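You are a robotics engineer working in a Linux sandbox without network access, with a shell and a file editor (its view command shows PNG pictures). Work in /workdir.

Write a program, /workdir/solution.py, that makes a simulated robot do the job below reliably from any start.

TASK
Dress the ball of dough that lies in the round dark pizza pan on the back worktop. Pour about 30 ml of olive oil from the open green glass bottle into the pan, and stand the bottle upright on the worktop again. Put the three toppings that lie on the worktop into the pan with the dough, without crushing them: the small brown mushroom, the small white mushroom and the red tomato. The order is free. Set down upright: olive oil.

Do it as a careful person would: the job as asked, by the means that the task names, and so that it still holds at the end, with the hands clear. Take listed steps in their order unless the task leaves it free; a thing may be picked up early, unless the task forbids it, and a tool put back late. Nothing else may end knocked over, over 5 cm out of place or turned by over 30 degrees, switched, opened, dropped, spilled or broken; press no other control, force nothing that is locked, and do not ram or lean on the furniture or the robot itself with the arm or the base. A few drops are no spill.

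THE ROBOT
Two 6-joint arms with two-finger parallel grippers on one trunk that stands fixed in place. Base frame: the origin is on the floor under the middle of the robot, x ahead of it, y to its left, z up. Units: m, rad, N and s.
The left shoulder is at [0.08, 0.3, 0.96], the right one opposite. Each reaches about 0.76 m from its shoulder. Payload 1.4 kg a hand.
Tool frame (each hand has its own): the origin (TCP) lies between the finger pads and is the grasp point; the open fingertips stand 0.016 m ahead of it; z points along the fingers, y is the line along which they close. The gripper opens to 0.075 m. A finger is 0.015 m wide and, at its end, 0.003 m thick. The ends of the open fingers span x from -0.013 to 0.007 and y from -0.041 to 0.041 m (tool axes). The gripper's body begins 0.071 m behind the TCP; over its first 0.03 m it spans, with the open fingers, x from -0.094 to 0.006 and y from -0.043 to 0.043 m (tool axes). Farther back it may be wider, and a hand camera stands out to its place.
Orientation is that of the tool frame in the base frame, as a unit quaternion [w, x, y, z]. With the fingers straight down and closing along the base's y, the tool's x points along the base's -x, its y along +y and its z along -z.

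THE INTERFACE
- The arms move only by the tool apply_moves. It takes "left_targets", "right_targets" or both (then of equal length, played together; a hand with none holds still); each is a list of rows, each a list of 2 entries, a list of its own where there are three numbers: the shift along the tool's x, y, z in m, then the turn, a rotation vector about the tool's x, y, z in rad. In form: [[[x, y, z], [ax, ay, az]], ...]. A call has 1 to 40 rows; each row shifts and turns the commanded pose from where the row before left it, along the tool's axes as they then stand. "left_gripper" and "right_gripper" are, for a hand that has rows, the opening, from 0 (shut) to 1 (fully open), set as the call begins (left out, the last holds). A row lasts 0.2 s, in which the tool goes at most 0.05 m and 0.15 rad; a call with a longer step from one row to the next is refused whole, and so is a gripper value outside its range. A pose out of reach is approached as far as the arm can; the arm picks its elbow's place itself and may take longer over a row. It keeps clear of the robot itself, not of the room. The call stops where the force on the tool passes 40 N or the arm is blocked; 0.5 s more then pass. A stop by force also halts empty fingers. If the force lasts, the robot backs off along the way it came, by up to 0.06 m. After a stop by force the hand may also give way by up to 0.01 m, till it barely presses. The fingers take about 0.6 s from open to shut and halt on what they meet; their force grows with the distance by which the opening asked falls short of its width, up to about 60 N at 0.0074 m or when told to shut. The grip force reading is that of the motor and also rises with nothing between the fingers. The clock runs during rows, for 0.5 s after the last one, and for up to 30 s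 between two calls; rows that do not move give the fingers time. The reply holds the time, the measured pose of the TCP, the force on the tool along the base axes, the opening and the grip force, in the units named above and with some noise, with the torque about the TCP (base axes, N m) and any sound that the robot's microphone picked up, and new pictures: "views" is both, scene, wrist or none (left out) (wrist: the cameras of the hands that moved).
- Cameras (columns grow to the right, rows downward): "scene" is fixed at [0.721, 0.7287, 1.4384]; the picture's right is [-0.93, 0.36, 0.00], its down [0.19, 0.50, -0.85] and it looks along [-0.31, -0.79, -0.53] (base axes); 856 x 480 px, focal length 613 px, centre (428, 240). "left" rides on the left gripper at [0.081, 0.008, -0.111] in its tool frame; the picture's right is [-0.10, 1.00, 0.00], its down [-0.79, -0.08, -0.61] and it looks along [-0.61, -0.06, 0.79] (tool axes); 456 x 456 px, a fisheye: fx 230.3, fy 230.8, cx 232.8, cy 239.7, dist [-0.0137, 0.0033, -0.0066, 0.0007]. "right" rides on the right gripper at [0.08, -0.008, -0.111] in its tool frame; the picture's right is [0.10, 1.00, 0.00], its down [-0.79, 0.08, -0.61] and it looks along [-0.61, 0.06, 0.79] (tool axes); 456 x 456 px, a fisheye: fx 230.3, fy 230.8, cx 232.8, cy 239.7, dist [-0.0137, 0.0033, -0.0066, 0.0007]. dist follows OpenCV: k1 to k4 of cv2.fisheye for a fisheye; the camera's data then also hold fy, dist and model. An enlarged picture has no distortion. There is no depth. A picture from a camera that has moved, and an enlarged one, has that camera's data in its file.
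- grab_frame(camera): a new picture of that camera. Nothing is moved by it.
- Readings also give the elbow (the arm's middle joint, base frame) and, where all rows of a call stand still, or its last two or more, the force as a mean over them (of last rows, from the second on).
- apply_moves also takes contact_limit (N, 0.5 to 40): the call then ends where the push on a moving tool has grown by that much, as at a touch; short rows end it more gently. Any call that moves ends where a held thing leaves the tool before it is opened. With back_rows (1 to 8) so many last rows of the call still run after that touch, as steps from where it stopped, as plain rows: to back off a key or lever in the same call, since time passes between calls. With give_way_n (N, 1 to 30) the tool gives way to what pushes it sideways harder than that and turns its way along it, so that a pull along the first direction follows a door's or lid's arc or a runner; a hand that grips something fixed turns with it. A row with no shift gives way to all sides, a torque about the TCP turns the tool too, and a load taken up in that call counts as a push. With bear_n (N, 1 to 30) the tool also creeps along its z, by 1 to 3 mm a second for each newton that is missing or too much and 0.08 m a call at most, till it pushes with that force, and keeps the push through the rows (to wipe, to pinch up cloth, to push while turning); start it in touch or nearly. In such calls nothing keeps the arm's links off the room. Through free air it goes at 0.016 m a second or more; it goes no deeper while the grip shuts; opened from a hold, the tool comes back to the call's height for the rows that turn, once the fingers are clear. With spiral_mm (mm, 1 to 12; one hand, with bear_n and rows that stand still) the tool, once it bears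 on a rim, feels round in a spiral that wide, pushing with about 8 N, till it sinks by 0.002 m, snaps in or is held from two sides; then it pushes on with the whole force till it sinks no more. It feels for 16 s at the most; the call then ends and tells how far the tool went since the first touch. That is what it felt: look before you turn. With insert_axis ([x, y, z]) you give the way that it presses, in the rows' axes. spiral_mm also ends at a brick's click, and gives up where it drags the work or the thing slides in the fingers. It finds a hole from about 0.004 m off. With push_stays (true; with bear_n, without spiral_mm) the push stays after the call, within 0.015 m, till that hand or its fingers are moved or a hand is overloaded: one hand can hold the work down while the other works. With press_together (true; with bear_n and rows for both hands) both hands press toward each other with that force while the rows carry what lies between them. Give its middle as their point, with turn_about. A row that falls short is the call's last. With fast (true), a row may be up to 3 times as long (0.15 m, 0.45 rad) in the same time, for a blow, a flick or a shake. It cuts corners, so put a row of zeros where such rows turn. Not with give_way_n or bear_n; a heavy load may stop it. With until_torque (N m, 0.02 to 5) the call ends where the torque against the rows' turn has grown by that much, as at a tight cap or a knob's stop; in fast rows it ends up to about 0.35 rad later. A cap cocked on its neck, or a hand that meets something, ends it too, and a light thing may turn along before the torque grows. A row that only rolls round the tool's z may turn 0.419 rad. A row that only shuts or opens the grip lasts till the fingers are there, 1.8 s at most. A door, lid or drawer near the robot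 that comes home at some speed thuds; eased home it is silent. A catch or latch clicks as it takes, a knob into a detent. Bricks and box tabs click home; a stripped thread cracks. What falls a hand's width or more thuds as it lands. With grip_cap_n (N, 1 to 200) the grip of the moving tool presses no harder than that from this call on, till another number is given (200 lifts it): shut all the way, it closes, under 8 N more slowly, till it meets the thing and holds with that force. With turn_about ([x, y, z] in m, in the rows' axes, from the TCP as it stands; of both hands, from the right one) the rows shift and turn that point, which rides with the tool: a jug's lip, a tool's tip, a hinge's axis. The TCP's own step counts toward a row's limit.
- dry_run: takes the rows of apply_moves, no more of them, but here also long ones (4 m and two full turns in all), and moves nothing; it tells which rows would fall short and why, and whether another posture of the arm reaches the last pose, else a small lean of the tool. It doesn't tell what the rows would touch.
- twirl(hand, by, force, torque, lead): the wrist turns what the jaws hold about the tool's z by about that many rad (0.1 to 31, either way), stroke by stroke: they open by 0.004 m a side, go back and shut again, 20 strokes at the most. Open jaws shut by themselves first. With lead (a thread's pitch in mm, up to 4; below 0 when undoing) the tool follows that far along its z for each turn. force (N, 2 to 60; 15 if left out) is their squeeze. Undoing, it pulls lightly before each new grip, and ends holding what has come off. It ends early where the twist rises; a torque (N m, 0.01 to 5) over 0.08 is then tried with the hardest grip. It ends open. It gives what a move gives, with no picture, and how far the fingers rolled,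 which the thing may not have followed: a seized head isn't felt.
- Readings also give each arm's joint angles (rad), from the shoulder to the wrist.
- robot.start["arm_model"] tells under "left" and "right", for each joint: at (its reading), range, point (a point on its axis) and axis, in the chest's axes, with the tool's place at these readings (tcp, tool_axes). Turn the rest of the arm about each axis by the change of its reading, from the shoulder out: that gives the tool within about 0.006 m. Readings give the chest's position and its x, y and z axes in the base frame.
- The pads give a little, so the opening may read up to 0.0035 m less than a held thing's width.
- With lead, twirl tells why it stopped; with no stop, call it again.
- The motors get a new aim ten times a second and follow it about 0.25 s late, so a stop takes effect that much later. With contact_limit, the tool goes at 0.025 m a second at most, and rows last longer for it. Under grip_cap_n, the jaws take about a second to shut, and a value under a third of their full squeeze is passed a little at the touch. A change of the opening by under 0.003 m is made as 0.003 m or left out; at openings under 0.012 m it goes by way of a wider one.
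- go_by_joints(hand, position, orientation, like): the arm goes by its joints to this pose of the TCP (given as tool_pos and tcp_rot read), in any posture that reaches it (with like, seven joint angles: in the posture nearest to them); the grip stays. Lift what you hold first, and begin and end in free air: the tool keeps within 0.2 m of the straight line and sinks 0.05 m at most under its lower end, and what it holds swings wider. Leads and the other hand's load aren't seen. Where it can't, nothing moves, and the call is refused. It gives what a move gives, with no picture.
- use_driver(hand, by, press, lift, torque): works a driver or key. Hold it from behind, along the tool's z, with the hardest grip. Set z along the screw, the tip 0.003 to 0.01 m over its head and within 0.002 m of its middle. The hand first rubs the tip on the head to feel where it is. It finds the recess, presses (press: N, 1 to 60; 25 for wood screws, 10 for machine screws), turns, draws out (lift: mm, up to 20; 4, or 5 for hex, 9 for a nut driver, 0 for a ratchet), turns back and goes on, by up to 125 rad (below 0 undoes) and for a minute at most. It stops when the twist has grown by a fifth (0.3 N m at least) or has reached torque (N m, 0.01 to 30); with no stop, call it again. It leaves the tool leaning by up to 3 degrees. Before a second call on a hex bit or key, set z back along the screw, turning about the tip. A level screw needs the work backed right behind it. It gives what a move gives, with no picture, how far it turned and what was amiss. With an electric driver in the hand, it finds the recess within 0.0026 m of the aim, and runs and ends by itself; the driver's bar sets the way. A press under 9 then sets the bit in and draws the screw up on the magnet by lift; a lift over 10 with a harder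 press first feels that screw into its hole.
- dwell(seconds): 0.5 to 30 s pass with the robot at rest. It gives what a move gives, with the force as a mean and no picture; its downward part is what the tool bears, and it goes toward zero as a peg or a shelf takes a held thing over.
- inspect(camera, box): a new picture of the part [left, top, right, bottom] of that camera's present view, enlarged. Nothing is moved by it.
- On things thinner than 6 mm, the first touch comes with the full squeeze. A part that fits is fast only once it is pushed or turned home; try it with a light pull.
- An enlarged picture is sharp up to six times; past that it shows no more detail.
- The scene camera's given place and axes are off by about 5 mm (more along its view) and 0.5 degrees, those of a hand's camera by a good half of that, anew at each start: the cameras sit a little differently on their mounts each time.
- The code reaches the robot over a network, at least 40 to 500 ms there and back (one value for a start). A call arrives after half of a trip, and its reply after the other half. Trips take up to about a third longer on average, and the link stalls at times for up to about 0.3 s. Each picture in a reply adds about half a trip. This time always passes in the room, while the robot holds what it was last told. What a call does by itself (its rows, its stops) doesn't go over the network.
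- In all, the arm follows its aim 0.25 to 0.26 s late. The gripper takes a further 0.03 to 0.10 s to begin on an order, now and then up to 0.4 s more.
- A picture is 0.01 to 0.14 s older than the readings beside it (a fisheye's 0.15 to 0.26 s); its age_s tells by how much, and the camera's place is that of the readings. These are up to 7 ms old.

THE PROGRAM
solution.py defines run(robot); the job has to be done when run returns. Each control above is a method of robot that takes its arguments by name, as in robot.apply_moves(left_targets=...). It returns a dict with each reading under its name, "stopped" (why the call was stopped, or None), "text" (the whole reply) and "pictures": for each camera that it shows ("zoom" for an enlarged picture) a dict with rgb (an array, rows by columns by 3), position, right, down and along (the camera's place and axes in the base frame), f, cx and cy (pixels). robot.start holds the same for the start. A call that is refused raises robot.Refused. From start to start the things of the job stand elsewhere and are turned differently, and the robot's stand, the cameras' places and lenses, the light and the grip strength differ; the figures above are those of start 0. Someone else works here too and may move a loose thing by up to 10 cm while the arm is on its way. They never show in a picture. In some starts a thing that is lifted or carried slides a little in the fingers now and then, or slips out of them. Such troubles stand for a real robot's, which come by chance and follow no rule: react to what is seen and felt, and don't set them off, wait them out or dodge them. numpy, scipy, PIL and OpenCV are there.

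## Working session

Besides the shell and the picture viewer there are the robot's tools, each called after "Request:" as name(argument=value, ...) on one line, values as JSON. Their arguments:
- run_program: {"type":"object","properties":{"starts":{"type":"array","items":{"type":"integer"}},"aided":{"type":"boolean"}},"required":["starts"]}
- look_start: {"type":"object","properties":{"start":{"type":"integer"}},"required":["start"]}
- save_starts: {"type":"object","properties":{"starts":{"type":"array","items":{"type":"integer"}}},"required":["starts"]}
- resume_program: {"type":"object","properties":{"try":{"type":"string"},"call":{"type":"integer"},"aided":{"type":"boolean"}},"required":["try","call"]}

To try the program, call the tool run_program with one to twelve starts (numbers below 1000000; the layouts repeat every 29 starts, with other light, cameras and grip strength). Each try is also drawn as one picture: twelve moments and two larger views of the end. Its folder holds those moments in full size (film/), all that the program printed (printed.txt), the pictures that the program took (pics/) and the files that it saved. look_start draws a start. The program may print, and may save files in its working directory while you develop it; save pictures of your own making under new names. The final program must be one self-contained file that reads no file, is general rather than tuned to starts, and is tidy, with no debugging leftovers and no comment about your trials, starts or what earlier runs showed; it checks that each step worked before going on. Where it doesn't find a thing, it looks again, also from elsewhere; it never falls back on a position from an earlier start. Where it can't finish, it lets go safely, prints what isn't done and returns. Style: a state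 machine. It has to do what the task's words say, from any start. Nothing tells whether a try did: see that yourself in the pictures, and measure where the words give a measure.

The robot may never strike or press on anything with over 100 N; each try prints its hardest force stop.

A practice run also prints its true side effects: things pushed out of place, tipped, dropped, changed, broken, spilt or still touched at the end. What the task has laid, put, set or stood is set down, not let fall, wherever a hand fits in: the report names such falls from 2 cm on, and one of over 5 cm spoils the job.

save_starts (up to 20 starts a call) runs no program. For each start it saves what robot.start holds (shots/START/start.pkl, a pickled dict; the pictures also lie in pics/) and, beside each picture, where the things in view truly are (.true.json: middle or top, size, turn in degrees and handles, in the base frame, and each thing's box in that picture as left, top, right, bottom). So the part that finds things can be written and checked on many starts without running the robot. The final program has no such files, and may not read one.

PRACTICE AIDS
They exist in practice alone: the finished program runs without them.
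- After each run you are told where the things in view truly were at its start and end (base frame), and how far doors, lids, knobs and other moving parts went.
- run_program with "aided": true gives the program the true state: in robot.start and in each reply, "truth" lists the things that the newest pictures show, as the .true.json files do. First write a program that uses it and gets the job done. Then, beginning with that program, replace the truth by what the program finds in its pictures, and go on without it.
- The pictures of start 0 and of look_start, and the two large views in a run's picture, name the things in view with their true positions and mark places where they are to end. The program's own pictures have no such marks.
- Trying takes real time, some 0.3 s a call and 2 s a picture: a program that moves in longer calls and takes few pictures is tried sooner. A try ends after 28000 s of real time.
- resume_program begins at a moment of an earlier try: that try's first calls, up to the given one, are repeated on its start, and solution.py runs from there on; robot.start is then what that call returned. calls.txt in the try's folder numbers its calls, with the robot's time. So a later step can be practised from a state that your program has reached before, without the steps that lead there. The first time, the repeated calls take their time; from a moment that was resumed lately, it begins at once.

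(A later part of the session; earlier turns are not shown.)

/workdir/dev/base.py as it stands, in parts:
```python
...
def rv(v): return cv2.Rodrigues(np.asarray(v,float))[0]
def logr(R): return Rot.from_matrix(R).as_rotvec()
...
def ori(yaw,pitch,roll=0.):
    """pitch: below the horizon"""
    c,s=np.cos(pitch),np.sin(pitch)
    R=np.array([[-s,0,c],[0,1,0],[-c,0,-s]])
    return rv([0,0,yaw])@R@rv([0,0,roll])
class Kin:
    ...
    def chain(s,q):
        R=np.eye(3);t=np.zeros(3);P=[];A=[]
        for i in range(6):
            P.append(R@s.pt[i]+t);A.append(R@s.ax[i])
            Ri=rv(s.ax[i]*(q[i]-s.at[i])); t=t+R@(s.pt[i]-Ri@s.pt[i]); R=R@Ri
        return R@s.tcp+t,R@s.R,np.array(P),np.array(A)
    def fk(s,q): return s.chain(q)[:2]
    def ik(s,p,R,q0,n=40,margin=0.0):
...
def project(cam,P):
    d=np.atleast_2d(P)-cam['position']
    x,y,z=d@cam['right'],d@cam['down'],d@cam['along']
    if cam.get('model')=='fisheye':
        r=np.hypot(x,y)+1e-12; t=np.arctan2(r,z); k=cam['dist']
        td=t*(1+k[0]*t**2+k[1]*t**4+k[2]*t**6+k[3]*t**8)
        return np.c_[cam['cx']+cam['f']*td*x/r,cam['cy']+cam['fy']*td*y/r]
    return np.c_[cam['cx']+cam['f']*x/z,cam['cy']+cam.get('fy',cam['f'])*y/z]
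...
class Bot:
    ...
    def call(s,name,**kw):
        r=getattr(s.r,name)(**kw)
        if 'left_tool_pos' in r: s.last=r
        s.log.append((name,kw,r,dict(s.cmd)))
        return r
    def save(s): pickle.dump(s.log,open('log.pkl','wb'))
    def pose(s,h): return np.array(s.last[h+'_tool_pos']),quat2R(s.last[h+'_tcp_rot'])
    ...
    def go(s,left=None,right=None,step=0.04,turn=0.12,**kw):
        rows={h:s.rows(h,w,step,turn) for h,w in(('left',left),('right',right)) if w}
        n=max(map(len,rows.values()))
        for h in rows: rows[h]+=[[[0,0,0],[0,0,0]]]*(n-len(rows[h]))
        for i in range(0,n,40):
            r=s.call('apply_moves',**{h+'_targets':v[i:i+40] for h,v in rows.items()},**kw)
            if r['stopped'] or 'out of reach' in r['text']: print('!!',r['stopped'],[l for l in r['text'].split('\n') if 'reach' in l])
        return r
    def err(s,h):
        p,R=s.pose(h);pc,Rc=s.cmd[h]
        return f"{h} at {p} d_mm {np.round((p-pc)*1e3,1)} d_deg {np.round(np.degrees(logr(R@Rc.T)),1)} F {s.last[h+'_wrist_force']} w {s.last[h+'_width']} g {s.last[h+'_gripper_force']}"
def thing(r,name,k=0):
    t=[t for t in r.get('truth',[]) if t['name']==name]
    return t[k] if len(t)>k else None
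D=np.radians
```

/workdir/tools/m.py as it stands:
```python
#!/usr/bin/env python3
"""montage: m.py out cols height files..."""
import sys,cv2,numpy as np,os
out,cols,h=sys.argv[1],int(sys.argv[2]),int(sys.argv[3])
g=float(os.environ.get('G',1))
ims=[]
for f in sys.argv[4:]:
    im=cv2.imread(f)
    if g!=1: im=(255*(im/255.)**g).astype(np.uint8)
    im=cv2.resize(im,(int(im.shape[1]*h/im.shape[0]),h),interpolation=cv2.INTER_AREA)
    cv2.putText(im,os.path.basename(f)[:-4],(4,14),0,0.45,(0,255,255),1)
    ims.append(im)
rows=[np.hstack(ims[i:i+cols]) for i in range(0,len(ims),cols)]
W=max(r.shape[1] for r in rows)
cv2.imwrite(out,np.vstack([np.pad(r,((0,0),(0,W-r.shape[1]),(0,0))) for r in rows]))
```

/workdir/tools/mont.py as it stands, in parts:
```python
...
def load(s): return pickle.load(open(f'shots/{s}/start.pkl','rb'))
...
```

```bash
cd /workdir && head -8 runs/005_start0/printed.txt | cut -c1-220; ls runs/005_start0/pics | grep png | head -24| tr '\n' ' '; P=runs/005_start0/pics; G=0.7 tools/m.py view/a.png 4 330 $P/001_left.png $P/002_left.png $P/003_left.png $P/004_left.png $P/004_right.png $P/005_left.png $P/005_right.png $P/006_zoom.png;  G=0.7 tools/m.py view/b.png 3 300 $P/004_scene.png $P/005_scene.png $P/007_zoom.png
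```

```text
left at [0.5896 0.325  0.9239] d_mm [-3.8 -1.4 -1.1] d_deg [ 0.   0.5 -0. ] F [-5.7, -1.2, 1.6] w 0.075 g 0.0
left at [0.5905 0.3254 0.9246] d_mm [-2.9 -1.  -0.4] d_deg [-0.   0.4  0.1] F [-4.4, -0.5, 0.0] w 0.0605 g 60.1
!! stopped in row 6 (left hand): the held thing left the tool; the commanded pose is now the measured one []
left at [0.5942 0.3255 1.008 ] d_mm [  0.8  -0.9 -17. ] d_deg [-0.   0.6  0.1] F [0.8, -0.4, -0.4] w 0.0223 g 59.5
{'name': 'olive oil bottle', 'centre': [0.567, 0.324, 0.919], 'size': [0.062, 0.062, 0.198], 'yaw': 137.0, 'tilt': 0, 'foot_top_z': [0.82, 1.018]}
left at [0.624  0.0936 0.8978] d_mm [ -1.3  -4.9 -10.1] d_deg [ 0.4  0.4 -0.1] F [-1.5, 0.0, 1.8] w 0.0223 g 60.3
76 17.1 .8806] d_mm [ -2.5  -4.6 -15.1] d_deg [0.5 1.2 0. ] F [-0.8, -0.8, 2.6] w 0.0223 g 60.3 {'centre': [0.632, 0.194, 0.872], 'tilt': 77} 
78 18.1 .8789] d_mm [ -4.4  -4.3 -19.4] d_deg [-0.5  1.9  0. ] F [-1.0, -1.3, 1.1] w 0.0223 g 60.2 {'centre': [0.632, 0.195, 0.871], 'tilt': 77} 
000_left.png 000_right.png 000_scene.png 002_left.png 002_right.png 002_scene.png 003_left.png 004_left.png 005_left.png 005_scene.png 006_left.png 006_scene.png 008_zoom.png 009_zoom.png 011_zoom.png 012_zoom.png 014_zoom.png 015_zoom.png 017_zoom.png 018_zoom.png 020_zoom.png 022_zoom.png 024_zoom.png 025_zoom.png [ WARN:0@0.016] global loadsave.cpp:275 findDecoder imread_('runs/005_start0/pics/001_left.png'): can't open/read file: check file path/integrity
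Traceback (most recent call last):
  File "/workdir/tools/m.py", line 9, in <module>
    if g!=1: im=(255*(im/255.)**g).astype(np.uint8)
                      ~~^~~~~
TypeError: unsupported operand type(s) for /: 'NoneType' and 'float'
[ WARN:0@0.008] global loadsave.cpp:275 findDecoder imread_('runs/005_start0/pics/004_scene.png'): can't open/read file: check file path/integrity
Traceback (most recent call last):
  File "/workdir/tools/m.py", line 9, in <module>
    if g!=1: im=(255*(im/255.)**g).astype(np.uint8)
                      ~~^~~~~
TypeError: unsupported operand type(s) for /: 'NoneType' and 'float'
```

View /workdir/view/a.png

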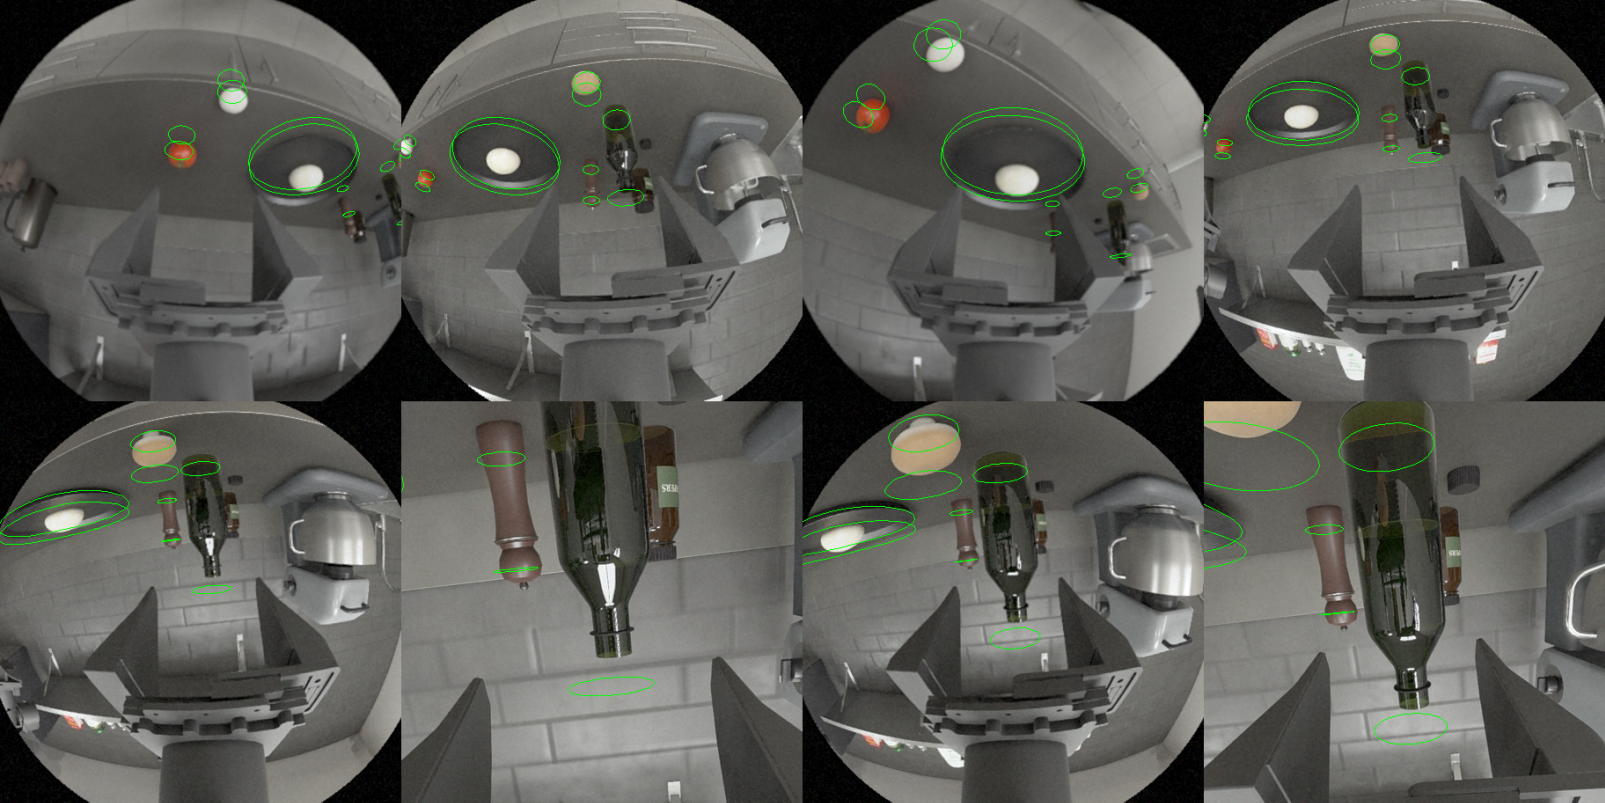

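View /workdir/view/b.png

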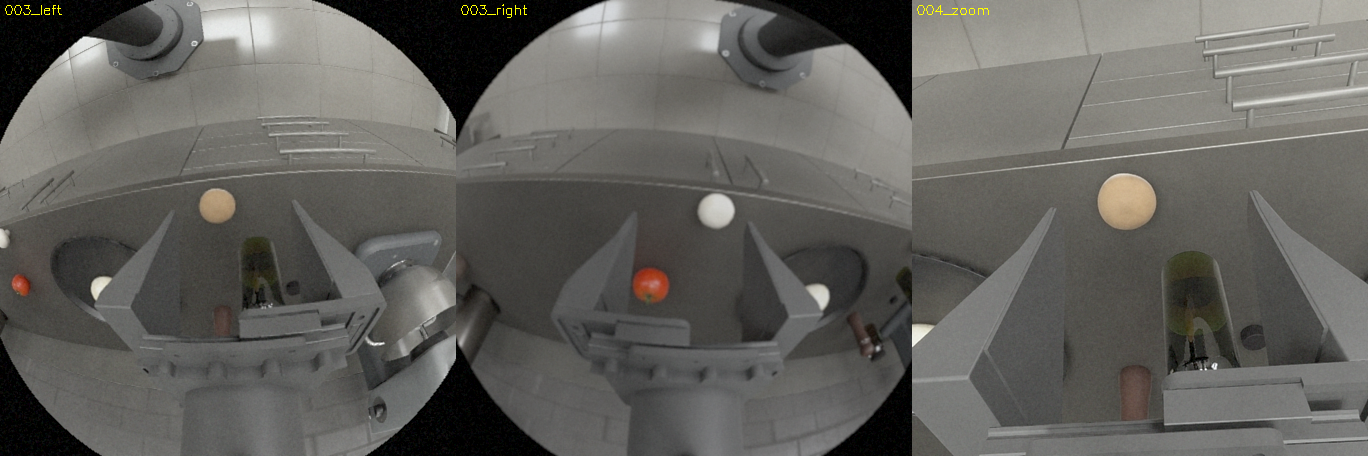

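```bash
cd /workdir && P=runs/005_start0/pics; G=0.7 tools/m.py view/a.png 4 380 $P/002_left.png $P/003_left.png $P/004_left.png $P/005_left.png; cat runs/005_start0/calls.txt | head -8; ls runs/005_start0/film; python3 - <<'E'
import pickle
L=pickle.load(open('/workdir/runs/005_start0/log.pkl','rb'))
for n,kw,r,c in L[3:6]:
    print([l for l in r['text'].split('\n') if not l.startswith(('right','chest'))],[t for t in r['truth'] if 'oil' in t['name']])
E
```

```text
1 2.8 s apply_moves
2 4.8 s apply_moves
3 6.7 s apply_moves
4 8.5 s apply_moves
5 10.7 s apply_moves
6 16.2 s apply_moves
7 17.1 s apply_moves
8 17.1 s inspect
00_0s.png
01_5s.png
02_11s.png
03_11s.png
04_16s.png
05_21s.png
06_26s.png
07_31s.png
08_35s.png
09_35s.png
10_38s.png
11_39s.png
['time_s: 6.7', 'left_tool_pos: [0.5896, 0.325, 0.9239]', 'left_tcp_rot: [0.555, -0.02, 0.831, 0.014]', 'left_wrist_force: [-5.7, -1.2, 1.6]', 'left_torque: [0.01, 0.1, 0.02]', 'left_width: 0.075', 'left_gripper_force: 0.0', 'left_joint angles: [-0.047, 0.391, 0.0, 2.046, -0.473, 1.571, 0.0]', 'left_elbow: [0.18, 0.306, 1.2039]', "left joints allow a turn about the tool's z of: [2.094, -2.094]"] [{'name': 'olive oil bottle', 'centre': [0.586, 0.326, 0.919], 'size': [0.062, 0.062, 0.198], 'yaw': 132.0, 'tilt': 0, 'foot_top_z': [0.82, 1.018]}]
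['time_s: 8.5', 'left_tool_pos: [0.5905, 0.3254, 0.9246]', 'left_tcp_rot: [0.556, -0.021, 0.831, 0.014]', 'left_wrist_force: [-4.4, -0.5, 0.0]', 'left_mean force: [-4.69, -0.65, 0.74]', 'left_torque: [0.01, 0.0, 0.0]', 'left_width: 0.0605', 'left_gripper_force: 60.1', 'left_joint angles: [-0.047, 0.393, 0.0, 2.042, -0.473, 1.574, 0.002]', 'left_elbow: [0.181, 0.306, 1.204]', "left joints allow a turn about the tool's z of: [2.094, -2.094]"] [{'name': 'olive oil bottle', 'centre': [0.586, 0.325, 0.919], 'size': [0.062, 0.062, 0.198], 'yaw': 132.0, 'tilt': 0, 'foot_top_z': [0.82, 1.018]}]
['time_s: 10.7', 'left_tool_pos: [0.5942, 0.3255, 1.008]', 'left_tcp_rot: [0.555, -0.021, 0.832, 0.014]', 'left_wrist_force: [0.8, -0.4, -0.4]', 'left_torque: [0.02, -0.01, 0.01]', 'left_width: 0.0223', 'left_gripper_force: 59.5', 'left_joint angles: [-0.045, 0.264, 0.0, 1.845, -0.145, 1.574, 0.002]', 'left_elbow: [0.1491, 0.3039, 1.215]', "left joints allow a turn about the tool's z of: [2.094, -2.094]", 'stopped in row 6 (left hand): the held thing left the tool; the commanded pose is now the measured one'] [{'name': 'olive oil bottle', 'centre': [0.567, 0.324, 0.919], 'size': [0.062, 0.062, 0.198], 'yaw': 137.0, 'tilt': 0, 'foot_top_z': [0.82, 1.018]}]
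```

View /workdir/view/a.png

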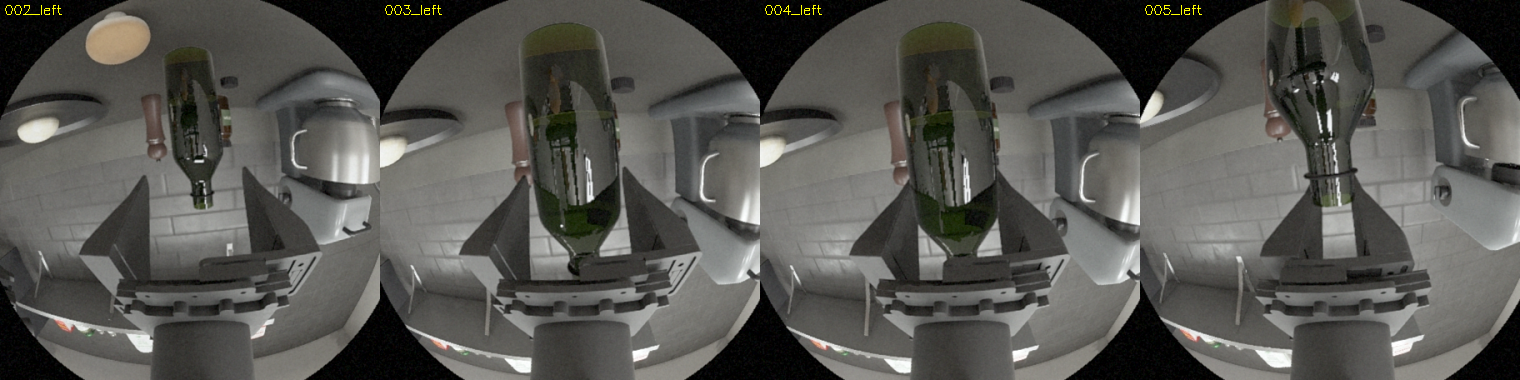

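```bash
cd /workdir && cat > dev/e3.py <<'E'
def run(robot):
    b=Bot(robot)
    bt=np.array(thing(robot.start,'olive oil bottle')['centre']);pan=np.array(thing(robot.start,'pizza pan')['centre'])
    pl,Rl=b.cmd['left'];pr,Rr=b.cmd['right']
    b.go(left=[(pl+[0,0,0.1],Rl),([0.40,0.3,1.12],ori(0,D(60))),([0.36,0.3,1.12],ori(0,D(40)))])
    th=D(22)
    for depth,z in((0.008,0.925),(0.0,0.915),(0.008,0.915),(0.016,0.915)):
        R=ori(np.arctan2(bt[1]-0.3,bt[0]-0.06),th)
        g=np.r_[bt[:2],z]
        b.go(left=[(g-0.1*R[:,2],R)])
        g=g+depth*np.r_[R[:2,2],0]
        b.go(left=[(g,R)],step=0.02)
        b.go(left=[(g,R)]*5,left_gripper=0);print(depth,z,b.err('left'))
        for dz in (0.01,0.02,0.04,0.07):
            r=b.go(left=[(g+[0,0,dz],R)],step=0.02)
            t=thing(r,'olive oil bottle');print('  ',dz,b.pose('left')[0],r['left_width'],r['left_wrist_force'],t['centre'],t['tilt'])
            if r['stopped']: b.cmd['left']=b.pose('left');break
        else: b.go(left=[(g,R)],step=0.02)
        b.go(left=[b.cmd['left']]*4,left_gripper=1)
        r=b.go(left=[(b.cmd['left'][0]-0.1*R[:,2],R)],views='wrist')
        bt=np.array(thing(r,'olive oil bottle')['centre'])
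E
cat dev/base.py dev/e3.py > solution.py
```

```text
(no output)
```

Request:
run_program(starts=[0], aided=true)

```text
start 0: the program ran to its end; ended at 56 s after 41 calls; force stops 0; side effects: none; picture: runs/006_start0/film.png
truly, at the start (base frame, m): olive oil bottle middle [0.586, 0.326, 0.919], turned 132.0 degrees; pizza pan middle [0.67, 0.0, 0.831], turned -90.0 degrees; back counter worktop top [0.748, -0.305, 0.82], turned -90.0 degrees; mushroom middle [0.478, 0.275, 0.842], turned -149.0 degrees; mushroom middle [0.469, -0.258, 0.842], turned 11.0 degrees; tomato middle [0.638, -0.349, 0.846], turned 178.0 degrees; lid middle [0.7, 0.4, 0.828], turned -90.0 degrees; pepper mill middle [0.773, 0.241, 0.871], turned -90.0 degrees; top left back counter drawer middle [0.688, 0.484, 0.709], slid to 0.0 (shut 0.0, open 0.455); pepper mill head middle [0.773, 0.241, 0.943], turned to 0.0 degrees (shut 0.0, open 360.0); dough ball middle [0.67, 0.0, 0.844]; mixer bowl middle [0.68, 0.617, 0.936], turned -90.0 degrees; middle back counter cupboard door middle [0.497, -0.403, 0.47], turned to 0.0 degrees (shut 0.0, open 94.0); stand mixer beater middle [0.68, 0.635, 0.951], turned to 0.0 degrees (shut 0.0, open 180.0)
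truly, at the end (base frame, m): olive oil bottle middle [0.585, 0.326, 0.919], turned 133.0 degrees; pizza pan middle [0.67, 0.0, 0.831], turned -90.0 degrees; back counter worktop top [0.748, -0.305, 0.82], turned -90.0 degrees; mushroom middle [0.478, 0.275, 0.842], turned -149.0 degrees; mushroom middle [0.469, -0.258, 0.842], turned 11.0 degrees; tomato middle [0.638, -0.349, 0.846], turned 178.0 degrees; lid middle [0.7, 0.4, 0.828], turned -90.0 degrees; pepper mill head middle [0.773, 0.241, 0.943], turned to 0.0 degrees (shut 0.0, open 360.0); pepper mill middle [0.773, 0.241, 0.871], turned -90.0 degrees; top left back counter drawer middle [0.688, 0.484, 0.709], slid to 0.0 (shut 0.0, open 0.455); mixer bowl middle [0.68, 0.617, 0.936], turned -90.0 degrees; lid middle [0.857, 0.39, 0.949], turned -140.0 degrees; caper jar middle [0.857, 0.39, 0.886], turned -140.0 degrees; dough ball middle [0.67, 0.0, 0.844]; stand mixer head middle [0.761, 0.635, 1.106], turned to -0.0 degrees (shut 0.0, open 50.0); stand mixer speed dial middle [0.835, 0.562, 1.108], turned to 0.0 degrees (shut 0.0, open 120.0)
truly, parts that move: top left back counter drawer slides from 0 (shut) to 455 (open) mm: 0 at the start, 0 to 0 on the way, 0 at the end; pepper mill head turns from 0 (shut) to 360 (open) degrees: 0 at the start, 0 to 0 on the way, 0 at the end; middle back counter cupboard door turns from 0 (shut) to 94 (open) degrees: 0 at the start, 0 to 0 on the way, 0 at the end; stand mixer beater turns from 0 (shut) to 180 (open) degrees: 0 at the start, 0 to 0 on the way, 0 at the end; stand mixer head turns from 0 (shut) to 50 (open) degrees: -0 at the start, -0 to -0 on the way, -0 at the end; stand mixer speed dial turns from 0 (shut) to 120 (open) degrees: 0 at the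 start, 0 to 0 on the way, 0 at the end; second left back counter drawer slides from 0 (shut) to 455 (open) mm: 0 at the start, 0 to 0 on the way, 0 at the end
0.008 0.925 left at [0.59   0.3259 0.9251] d_mm [-3.4 -0.5  0.1] d_deg [ 0.   0.3 -0. ] F [-4.5, -0.4, 0.6] w 0.0605 g 60.4
   0.01 [0.5906 0.326  0.9261] 0.0605 [-1.1, -1.0, -3.3] [0.586, 0.325, 0.919] 1
   0.02 [0.588  0.3255 0.9268] 0.0605 [0.0, 0.1, -4.4] [0.584, 0.325, 0.92] 2
   0.04 [0.5813 0.3253 0.9288] 0.0605 [-0.5, 0.4, -7.0] [0.576, 0.325, 0.921] 5
   0.07 [0.5769 0.3253 0.9482] 0.0605 [0.0, -0.3, -8.8] [0.572, 0.325, 0.939] 8
0.0 0.915 left at [0.5841 0.3257 0.9151] d_mm [-1.9 -0.3  0.1] d_deg [-0.1  0.3 -0. ] F [-3.5, -0.4, 1.2] w 0.0605 g 60.5
   0.01 [0.5847 0.3243 0.916 ] 0.0605 [-0.2, -0.6, -5.4] [0.587, 0.325, 0.919] 0
   0.02 [0.5806 0.3251 0.9167] 0.0605 [0.6, -0.9, -5.4] [0.583, 0.325, 0.92] 1
   0.04 [0.5739 0.3246 0.9193] 0.0605 [-0.9, 0.1, -6.8] [0.576, 0.325, 0.921] 5
   0.07 [0.5684 0.3248 0.9369] 0.0605 [0.3, 0.0, -7.8] [0.57, 0.324, 0.937] 7
0.008 0.915 left at [0.5945 0.326  0.9169] d_mm [ 0.1 -0.4  1.9] d_deg [-0.  -0.1  0.1] F [-3.7, -0.9, -0.1] w 0.0598 g 60.2
   0.01 [0.595  0.3259 0.9178] 0.0598 [-1.1, -0.7, -2.5] [0.587, 0.326, 0.919] 1
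   0.02 [0.5914 0.3256 0.9188] 0.0598 [-0.3, -0.3, -4.9] [0.584, 0.326, 0.92] 2
   0.04 [0.583  0.3246 0.921 ] 0.0598 [0.0, 1.0, -8.4] [0.575, 0.325, 0.921] 6
   0.07 [0.5788 0.3254 0.9378] 0.0598 [-0.2, 0.5, -7.9] [0.571, 0.325, 0.937] 8
0.016 0.915 left at [0.5985 0.3263 0.9159] d_mm [-1.3 -0.4  0.9] d_deg [-0.1  0.3 -0.1] F [-3.6, -0.3, 1.4] w 0.0595 g 59.7
   0.01 [0.5988 0.3254 0.9166] 0.0595 [-1.5, -0.3, -2.2] [0.586, 0.326, 0.919] 0
   0.02 [0.5971 0.3255 0.9173] 0.0595 [1.6, -0.3, -5.2] [0.584, 0.326, 0.92] 2
   0.04 [0.5882 0.3257 0.9189] 0.0595 [1.7, 0.5, -6.9] [0.575, 0.325, 0.921] 5
   0.07 [0.585  0.3258 0.9384] 0.0595 [0.4, 0.1, -7.7] [0.572, 0.325, 0.94] 8
```

```bash
cd /workdir && cat > dev/base2.py <<'E'
KJ=np.array([80,80,80,10,10,10.])
class Bot2(Bot):
    def __init__(s,robot):
        super().__init__(robot)
        s.des=dict(s.cmd);s.qd={h:s.q(h) for h in s.kin};s.load={h:0. for h in s.kin};s.com={h:np.zeros(3) for h in s.kin};s.trim={h:np.zeros(6) for h in s.kin}
    def sag(s,h,q):
        p,R,P,A=s.kin[h].chain(q);c=p+R@s.com[h]
        return np.cross(A,c-P)[:,2]/KJ
    def path(s,h,way,step,turn,load):
        p,R=s.des[h];pts=[]
        for p1,R1 in way:
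            p1=np.array(p1,float);w=logr(R.T@R1)
            n=max(1,int(np.ceil(max(np.linalg.norm(p1-p)/step,np.linalg.norm(w)/turn))))
            pts+=[(p+(p1-p)*i/n,R@rv(w*i/n)) for i in range(1,n+1)];p,R=p1,R1
        s.des[h]=(p,R);out=[];l0=s.load[h];l1=l0 if load is None else load
        for i,(p,R) in enumerate(pts):
            q,ok=s.kin[h].ik(p,R,s.qd[h]);s.qd[h]=q
            if not ok: print('IK fail',h,p)
            out.append(s.kin[h].fk(q+s.sag(h,q)*(l0+(l1-l0)*(i+1)/len(pts))+s.trim[h]))
        s.load[h]=l1
        return out
    def mv(s,left=None,right=None,step=0.04,turn=0.12,load=None,**kw):
        a={h:s.path(h,w,step,turn,load if h=='left' else None) for h,w in(('left',left),('right',right)) if w}
        r=s.go(**a,step=0.049,turn=0.149,**kw)
        s.log[-1]+=(dict(s.des),dict(s.qd),dict(s.load))
        if r['stopped']:
            for h in a: s.cmd[h]=s.des[h]=s.pose(h);s.load[h]=0;s.qd[h]=s.q(h)
        return r
    def e2(s,h):
        p,R=s.pose(h);pc,Rc=s.des[h]
        return f"d_mm {np.round((p-pc)*1e3,1)} dq {np.round(np.degrees(s.q(h)-s.qd[h]),1)} w {s.last[h+'_width']}"
    def zoom(b,camname,P,half):
        cam=[l[2]['pictures'][camname] for l in b.log if camname in l[2]['pictures']][-1]
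        u,v=project(cam,P)[0];h=half*cam['f']/np.linalg.norm(P-cam['position'])
        return b.call('inspect',camera=camname,box=[int(u-h),int(v-h),int(u+h),int(v+h)])
E
cat > dev/e2.py <<'E'
def run(robot):
    b=Bot2(robot)
    try: go(b,robot)
    finally: b.save()
def go(b,robot):
    bt=np.array(thing(robot.start,'olive oil bottle')['centre']);pan=np.array(thing(robot.start,'pizza pan')['centre'])
    pl,Rl=b.cmd['left'];pr,Rr=b.cmd['right']
    spot=np.r_[pan[:2]+[-0.095,0.02],0.825]
    Rv=ori(D(40),D(50))
    b.mv(left=[(pl+[0,0,0.1],Rl),([0.40,0.3,1.12],ori(0,D(60))),([0.36,0.3,1.12],ori(0,D(40)))],right=[(pr+[0,0,0.1],Rr),([0.40,-0.3,1.12],ori(0,D(60))),(spot-0.2*Rv[:,2]+[0,0,0.05],Rv)],views='both')
    th=D(22)
    for att in range(3):
        R=ori(np.arctan2(bt[1]-0.3,bt[0]-0.06),th)
        g=np.r_[bt[:2],0.92]
        b.mv(left=[(g-0.1*R[:,2],R)],left_gripper=1)
        g=g+0.008*np.r_[R[:2,2],0]
        b.mv(left=[(g,R)],step=0.02)
        b.mv(left=[(g,R)]*5,left_gripper=0);print(b.e2('left'))
        b.com['left']=R.T@[-0.005,0,-0.025]
        b.mv(left=[(g+[0,0,0.01],R)]*5,load=5.5);print(b.e2('left'),thing(b.last,'olive oil bottle'))
        r=b.mv(left=[(g+[0,0,0.1],R)],step=0.02,views='scene');print(b.e2('left'),thing(b.last,'olive oil bottle'))
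        if not r['stopped']: break
        b.mv(left=[b.des['left']]*4,left_gripper=1);bt=np.array(thing(b.last,'olive oil bottle')['centre'])
    mouth=R.T@(np.r_[bt[:2],1.018]-g)
    def pose(phi,z):
        Rp=ori(D(-15),th,D(phi)); return (np.r_[spot[:2]+[0.003,0.01],z]-Rp@mouth,Rp)
    b.mv(left=[pose(30,1.07),pose(50,1.0),pose(70,0.95)],step=0.02,turn=0.08,views='both');print(b.e2('left'))
    for phi in range(76,104,2):
        b.mv(left=[pose(phi,0.93)])
        r=b.zoom('right',spot+[0,0,0.03],0.12);b.zoom('scene',spot+[0,0,0.03],0.1)
        t=thing(r,'olive oil bottle')
        print(phi,b.last['time_s'],b.e2('left'),t and {k:v for k,v in t.items() if k not in('name','size','yaw','foot_top_z')})
    b.mv(left=[pose(70,0.95),pose(50,1.0),pose(30,1.07),(g+[0,0,0.1],R),(g+[0,0,0.01],R)],views='both')
    b.mv(left=[(g,R)]*5,load=0)
    b.mv(left=[(g,R)]*4,left_gripper=1)
    b.mv(left=[(g-0.1*R[:,2],R)],views='both')
E
cat dev/base.py dev/base2.py dev/e2.py > solution.py
```

```text
(no output)
```

Request:
run_program(starts=[0], aided=true)

```text
start 0: the program ran to its end; ended at 53 s after 59 calls; force stops 0; side effects: none; picture: runs/007_start0/film.png
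truly, at the start (base frame, m): olive oil bottle middle [0.586, 0.326, 0.919], turned 132.0 degrees; pizza pan middle [0.67, 0.0, 0.831], turned -90.0 degrees; back counter worktop top [0.748, -0.305, 0.82], turned -90.0 degrees; mushroom middle [0.478, 0.275, 0.842], turned -149.0 degrees; mushroom middle [0.469, -0.258, 0.842], turned 11.0 degrees; tomato middle [0.638, -0.349, 0.846], turned 178.0 degrees; lid middle [0.7, 0.4, 0.828], turned -90.0 degrees; pepper mill middle [0.773, 0.241, 0.871], turned -90.0 degrees; top left back counter drawer middle [0.688, 0.484, 0.709], slid to 0.0 (shut 0.0, open 0.455); pepper mill head middle [0.773, 0.241, 0.943], turned to 0.0 degrees (shut 0.0, open 360.0); dough ball middle [0.67, 0.0, 0.844]; mixer bowl middle [0.68, 0.617, 0.936], turned -90.0 degrees; middle back counter cupboard door middle [0.497, -0.403, 0.47], turned to 0.0 degrees (shut 0.0, open 94.0); stand mixer beater middle [0.68, 0.635, 0.951], turned to 0.0 degrees (shut 0.0, open 180.0)
truly, at the end (base frame, m): olive oil bottle middle [0.602, 0.334, 0.919], turned 138.0 degrees; pizza pan middle [0.67, 0.0, 0.831], turned -90.0 degrees; back counter worktop top [0.748, -0.305, 0.82], turned -90.0 degrees; mushroom middle [0.478, 0.275, 0.842], turned -149.0 degrees; mushroom middle [0.469, -0.258, 0.842], turned 11.0 degrees; tomato middle [0.638, -0.349, 0.846], turned 178.0 degrees; lid middle [0.7, 0.4, 0.828], turned -90.0 degrees; dough ball middle [0.67, 0.0, 0.844]; pepper mill head middle [0.773, 0.241, 0.943], turned to 0.0 degrees (shut 0.0, open 360.0); pepper mill middle [0.773, 0.241, 0.871], turned -90.0 degrees; mixer bowl middle [0.68, 0.617, 0.936], turned -90.0 degrees; top left back counter drawer middle [0.688, 0.484, 0.709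], slid to 0.0 (shut 0.0, open 0.455); lid middle [0.857, 0.39, 0.949], turned -140.0 degrees; caper jar middle [0.857, 0.39, 0.886], turned -140.0 degrees; stand mixer head middle [0.761, 0.635, 1.106], turned to -0.0 degrees (shut 0.0, open 50.0); stand mixer speed dial middle [0.835, 0.562, 1.108], turned to 0.0 degrees (shut 0.0, open 120.0)
truly, parts that move: top left back counter drawer slides from 0 (shut) to 455 (open) mm: 0 at the start, 0 to 0 on the way, 0 at the end; pepper mill head turns from 0 (shut) to 360 (open) degrees: 0 at the start, 0 to 0 on the way, 0 at the end; middle back counter cupboard door turns from 0 (shut) to 94 (open) degrees: 0 at the start, 0 to 0 on the way, 0 at the end; stand mixer beater turns from 0 (shut) to 180 (open) degrees: 0 at the start, 0 to 0 on the way, 0 at the end; stand mixer head turns from 0 (shut) to 50 (open) degrees: -0 at the start, -0 to -0 on the way, -0 at the end; stand mixer speed dial turns from 0 (shut) to 120 (open) degrees: 0 at the start, 0 to 0 on the way, 0 at the end
 held thing left the tool; the commanded pose is now the measured one []
d_mm [0. 0. 0.] dq [0. 0. 0. 0. 0. 0.] w 0.0 {'name': 'olive oil bottle', 'centre': [0.595, 0.328, 0.919], 'size': [0.062, 0.062, 0.198], 'yaw': 139.0, 'tilt': 0, 'foot_top_z': [0.82, 1.018]}
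d_mm [-4.  -1.  -0.5] dq [ 0.  -0.7  0.8  0.3 -0.1  0.2] w 0.0595
d_mm [-0.4  0.3 -4.1] dq [-0.1  0.5  0.1 -0.4  0.   0. ] w 0.0595 {'name': 'olive oil bottle', 'centre': [0.599, 0.328, 0.923], 'size': [0.062, 0.062, 0.198], 'yaw': 138.0, 'tilt': 1, 'foot_top_z': [0.824, 1.022]}
d_mm [3.2 0.6 2. ] dq [-0.1  0.3 -0.  -1.4 -0.1  0.1] w 0.0595 {'name': 'olive oil bottle', 'centre': [0.603, 0.328, 1.02], 'size': [0.062, 0.062, 0.198], 'yaw': 138.0, 'tilt': 1, 'foot_top_z': [0.92, 1.12]}
d_mm [ 4.2 -2.3 21.8] dq [ 0.2 -1.3 -0.9 -0.3  0.7  0.2] w 0.0595
76 29.1 d_mm [ 3.8 -3.7 21.8] dq [ 0.3 -1.4 -0.7 -0.4  0.6  0. ] w 0.0595 {'centre': [0.635, 0.104, 0.919], 'tilt': 72}
78 30.1 d_mm [ 3.6 -2.9 21. ] dq [ 0.3 -1.3 -0.5 -0.8  0.5  0. ] w 0.0595 {'centre': [0.636, 0.104, 0.921], 'tilt': 74}
80 31.4 d_mm [ 3.3 -2.4 19.7] dq [ 0.2 -1.2 -0.4 -1.1  0.5 -0. ] w 0.0595 {'centre': [0.637, 0.105, 0.922], 'tilt': 75}
82 32.4 d_mm [ 2.9 -2.3 17.9] dq [ 0.1 -1.1 -0.2 -1.4  0.4  0.1] w 0.0595 {'centre': [0.638, 0.105, 0.924], 'tilt': 77}
84 33.4 d_mm [ 2.2 -2.3 16.5] dq [ 0.2 -1.  -0.  -1.8  0.4 -0.2] w 0.0595 {'centre': [0.638, 0.105, 0.926], 'tilt': 79}
86 34.4 d_mm [ 1.7 -1.8 15. ] dq [ 0.2 -0.9  0.2 -1.8  0.4 -0. ] w 0.0595 {'centre': [0.639, 0.105, 0.927], 'tilt': 81}
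88 35.6 d_mm [ 1.3 -2.  13.2] dq [ 0.2 -0.7  0.3 -1.9  0.5 -0.1] w 0.0595 {'centre': [0.64, 0.105, 0.929], 'tilt': 83}
90 36.6 d_mm [ 1.3 -2.  13.4] dq [ 0.2 -0.7  0.2 -2.   0.5 -0. ] w 0.0595 {'centre': [0.641, 0.105, 0.931], 'tilt': 84}
92 37.8 d_mm [ 1.8 -1.7 12.2] dq [ 0.1 -0.5  0.1 -1.9  0.4 -0.1] w 0.0595 {'centre': [0.642, 0.105, 0.934], 'tilt': 86}
94 38.8 d_mm [ 1.6 -1.5 11.6] dq [ 0.1 -0.6  0.1 -1.8  0.4 -0. ] w 0.0595 {'centre': [0.643, 0.104, 0.936], 'tilt': 88}
96 39.9 d_mm [ 1.8 -1.3 10.7] dq [ 0.1 -0.4  0.  -1.7  0.4 -0.1] w 0.0595 {'centre': [0.644, 0.104, 0.938], 'tilt': 90}
98 40.9 d_mm [ 1.2 -1.7 10.2] dq [ 0.2 -0.4  0.2 -1.9  0.4 -0.3] w 0.0595 {'centre': [0.645, 0.103, 0.941], 'tilt': 92}
100 42.1 d_mm [ 2.  -0.6 10.2] dq [ 0.  -0.3  0.1 -2.1  0.3 -0.4] w 0.0595 {'centre': [0.647, 0.103, 0.944], 'tilt': 93}
102 43.1 d_mm [ 1.9 -0.4  9.4] dq [ 0.  -0.2  0.2 -2.1  0.3 -0.3] w 0.0595 {'centre': [0.648, 0.102, 0.946], 'tilt': 95}
```

```bash
cd /workdir && head -3 runs/007_start0/printed.txt | cut -c1-250; P=runs/007_start0/pics; ls $P | grep png | tr '\n' ' '; cat > dev/a2.py <<'E'
import sys;sys.path.insert(0,'dev')
from base import *
L=pickle.load(open(sys.argv[1]+'/log.pkl','rb'))
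Z=[l[2]['pictures']['zoom']['rgb'] for l in L if l[0]=='inspect']
g=lambda im:(255*(im/255.)**0.7).astype(np.uint8)[...,::-1]
A=[cv2.resize(g(z)[::-1,::-1],(320,320),interpolation=cv2.INTER_AREA) for z in Z[0::2]][4:14]
B=[cv2.resize(g(z)[:,188:668],(320,320),interpolation=cv2.INTER_AREA) for z in Z[1::2]][4:14]
cv2.imwrite('view/a.png',np.vstack([np.hstack(A[:5]),np.hstack(A[5:]),np.hstack(B[:5]),np.hstack(B[5:])]))
E
python3 dev/a2.py runs/007_start0
```

```text
d_mm [-3.1 -1.3 -0.2] dq [ 0.  -0.6  0.4  0.6 -0.1  0. ] w 0.0601
d_mm [-0.  -0.5 -3.1] dq [ 0.   0.5  0.4 -1.2 -0.1  0. ] w 0.0601 {'name': 'olive oil bottle', 'centre': [0.589, 0.325, 0.924], 'size': [0.062, 0.062, 0.198], 'yaw': 132.0, 'tilt': 0, 'foot_top_z': [0.825, 1.023]}
!! stopped in row 5 (left hand): the held thing left the tool; the commanded pose is now the measured one []
000_left.png 000_right.png 000_scene.png 001_left.png 001_right.png 001_scene.png 007_scene.png 014_scene.png 015_left.png 015_scene.png 017_zoom.png 018_zoom.png 020_zoom.png 021_zoom.png 023_zoom.png 024_zoom.png 026_zoom.png 027_zoom.png 030_zoom.png 031_zoom.png 033_zoom.png 034_zoom.png 036_zoom.png 037_zoom.png 039_zoom.png 040_zoom.png 042_zoom.png 043_zoom.png 046_zoom.png 047_zoom.png 049_zoom.png 050_zoom.png 052_zoom.png 053_zoom.png 055_zoom.png 056_zoom.png 058_zoom.png 059_zoom.png 060_left.png 060_scene.png 063_left.png 063_scene.png 
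```

View /workdir/view/a.png

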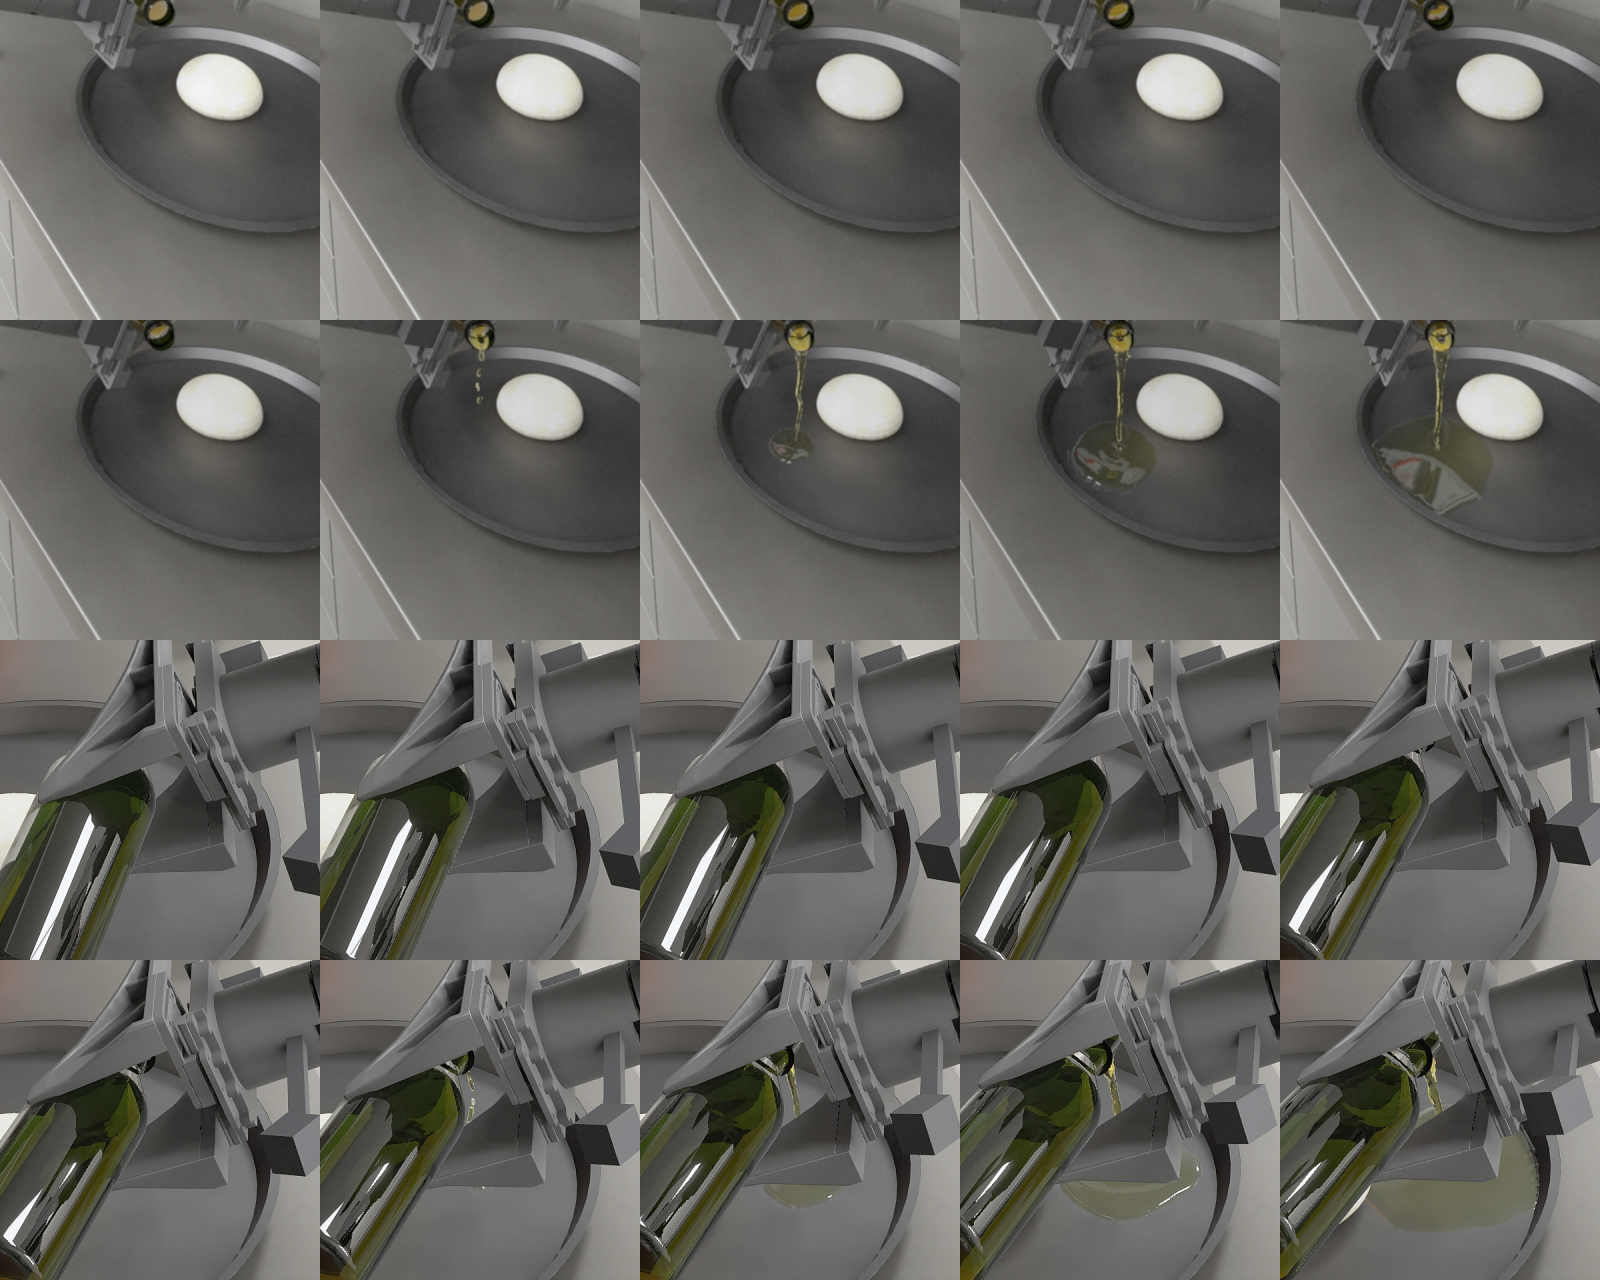

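```bash
cd /workdir && P=runs/007_start0/pics; python3 - <<'E'
import cv2,numpy as np
P='/workdir/runs/007_start0/pics/'
g=lambda im:(255*(im/255.)**0.7).astype(np.uint8)
A=[cv2.resize(g(cv2.imread(P+n+'_scene.png'))[250:480,140:470],None,fx=1.6,fy=1.6,interpolation=cv2.INTER_CUBIC) for n in('001','060','063')]
cv2.imwrite('/workdir/view/a.png',np.hstack(A))
print(cv2.imread('/workdir/runs/007_start0/film.png').shape)
E
```

```text
(1000, 1280, 3)
```

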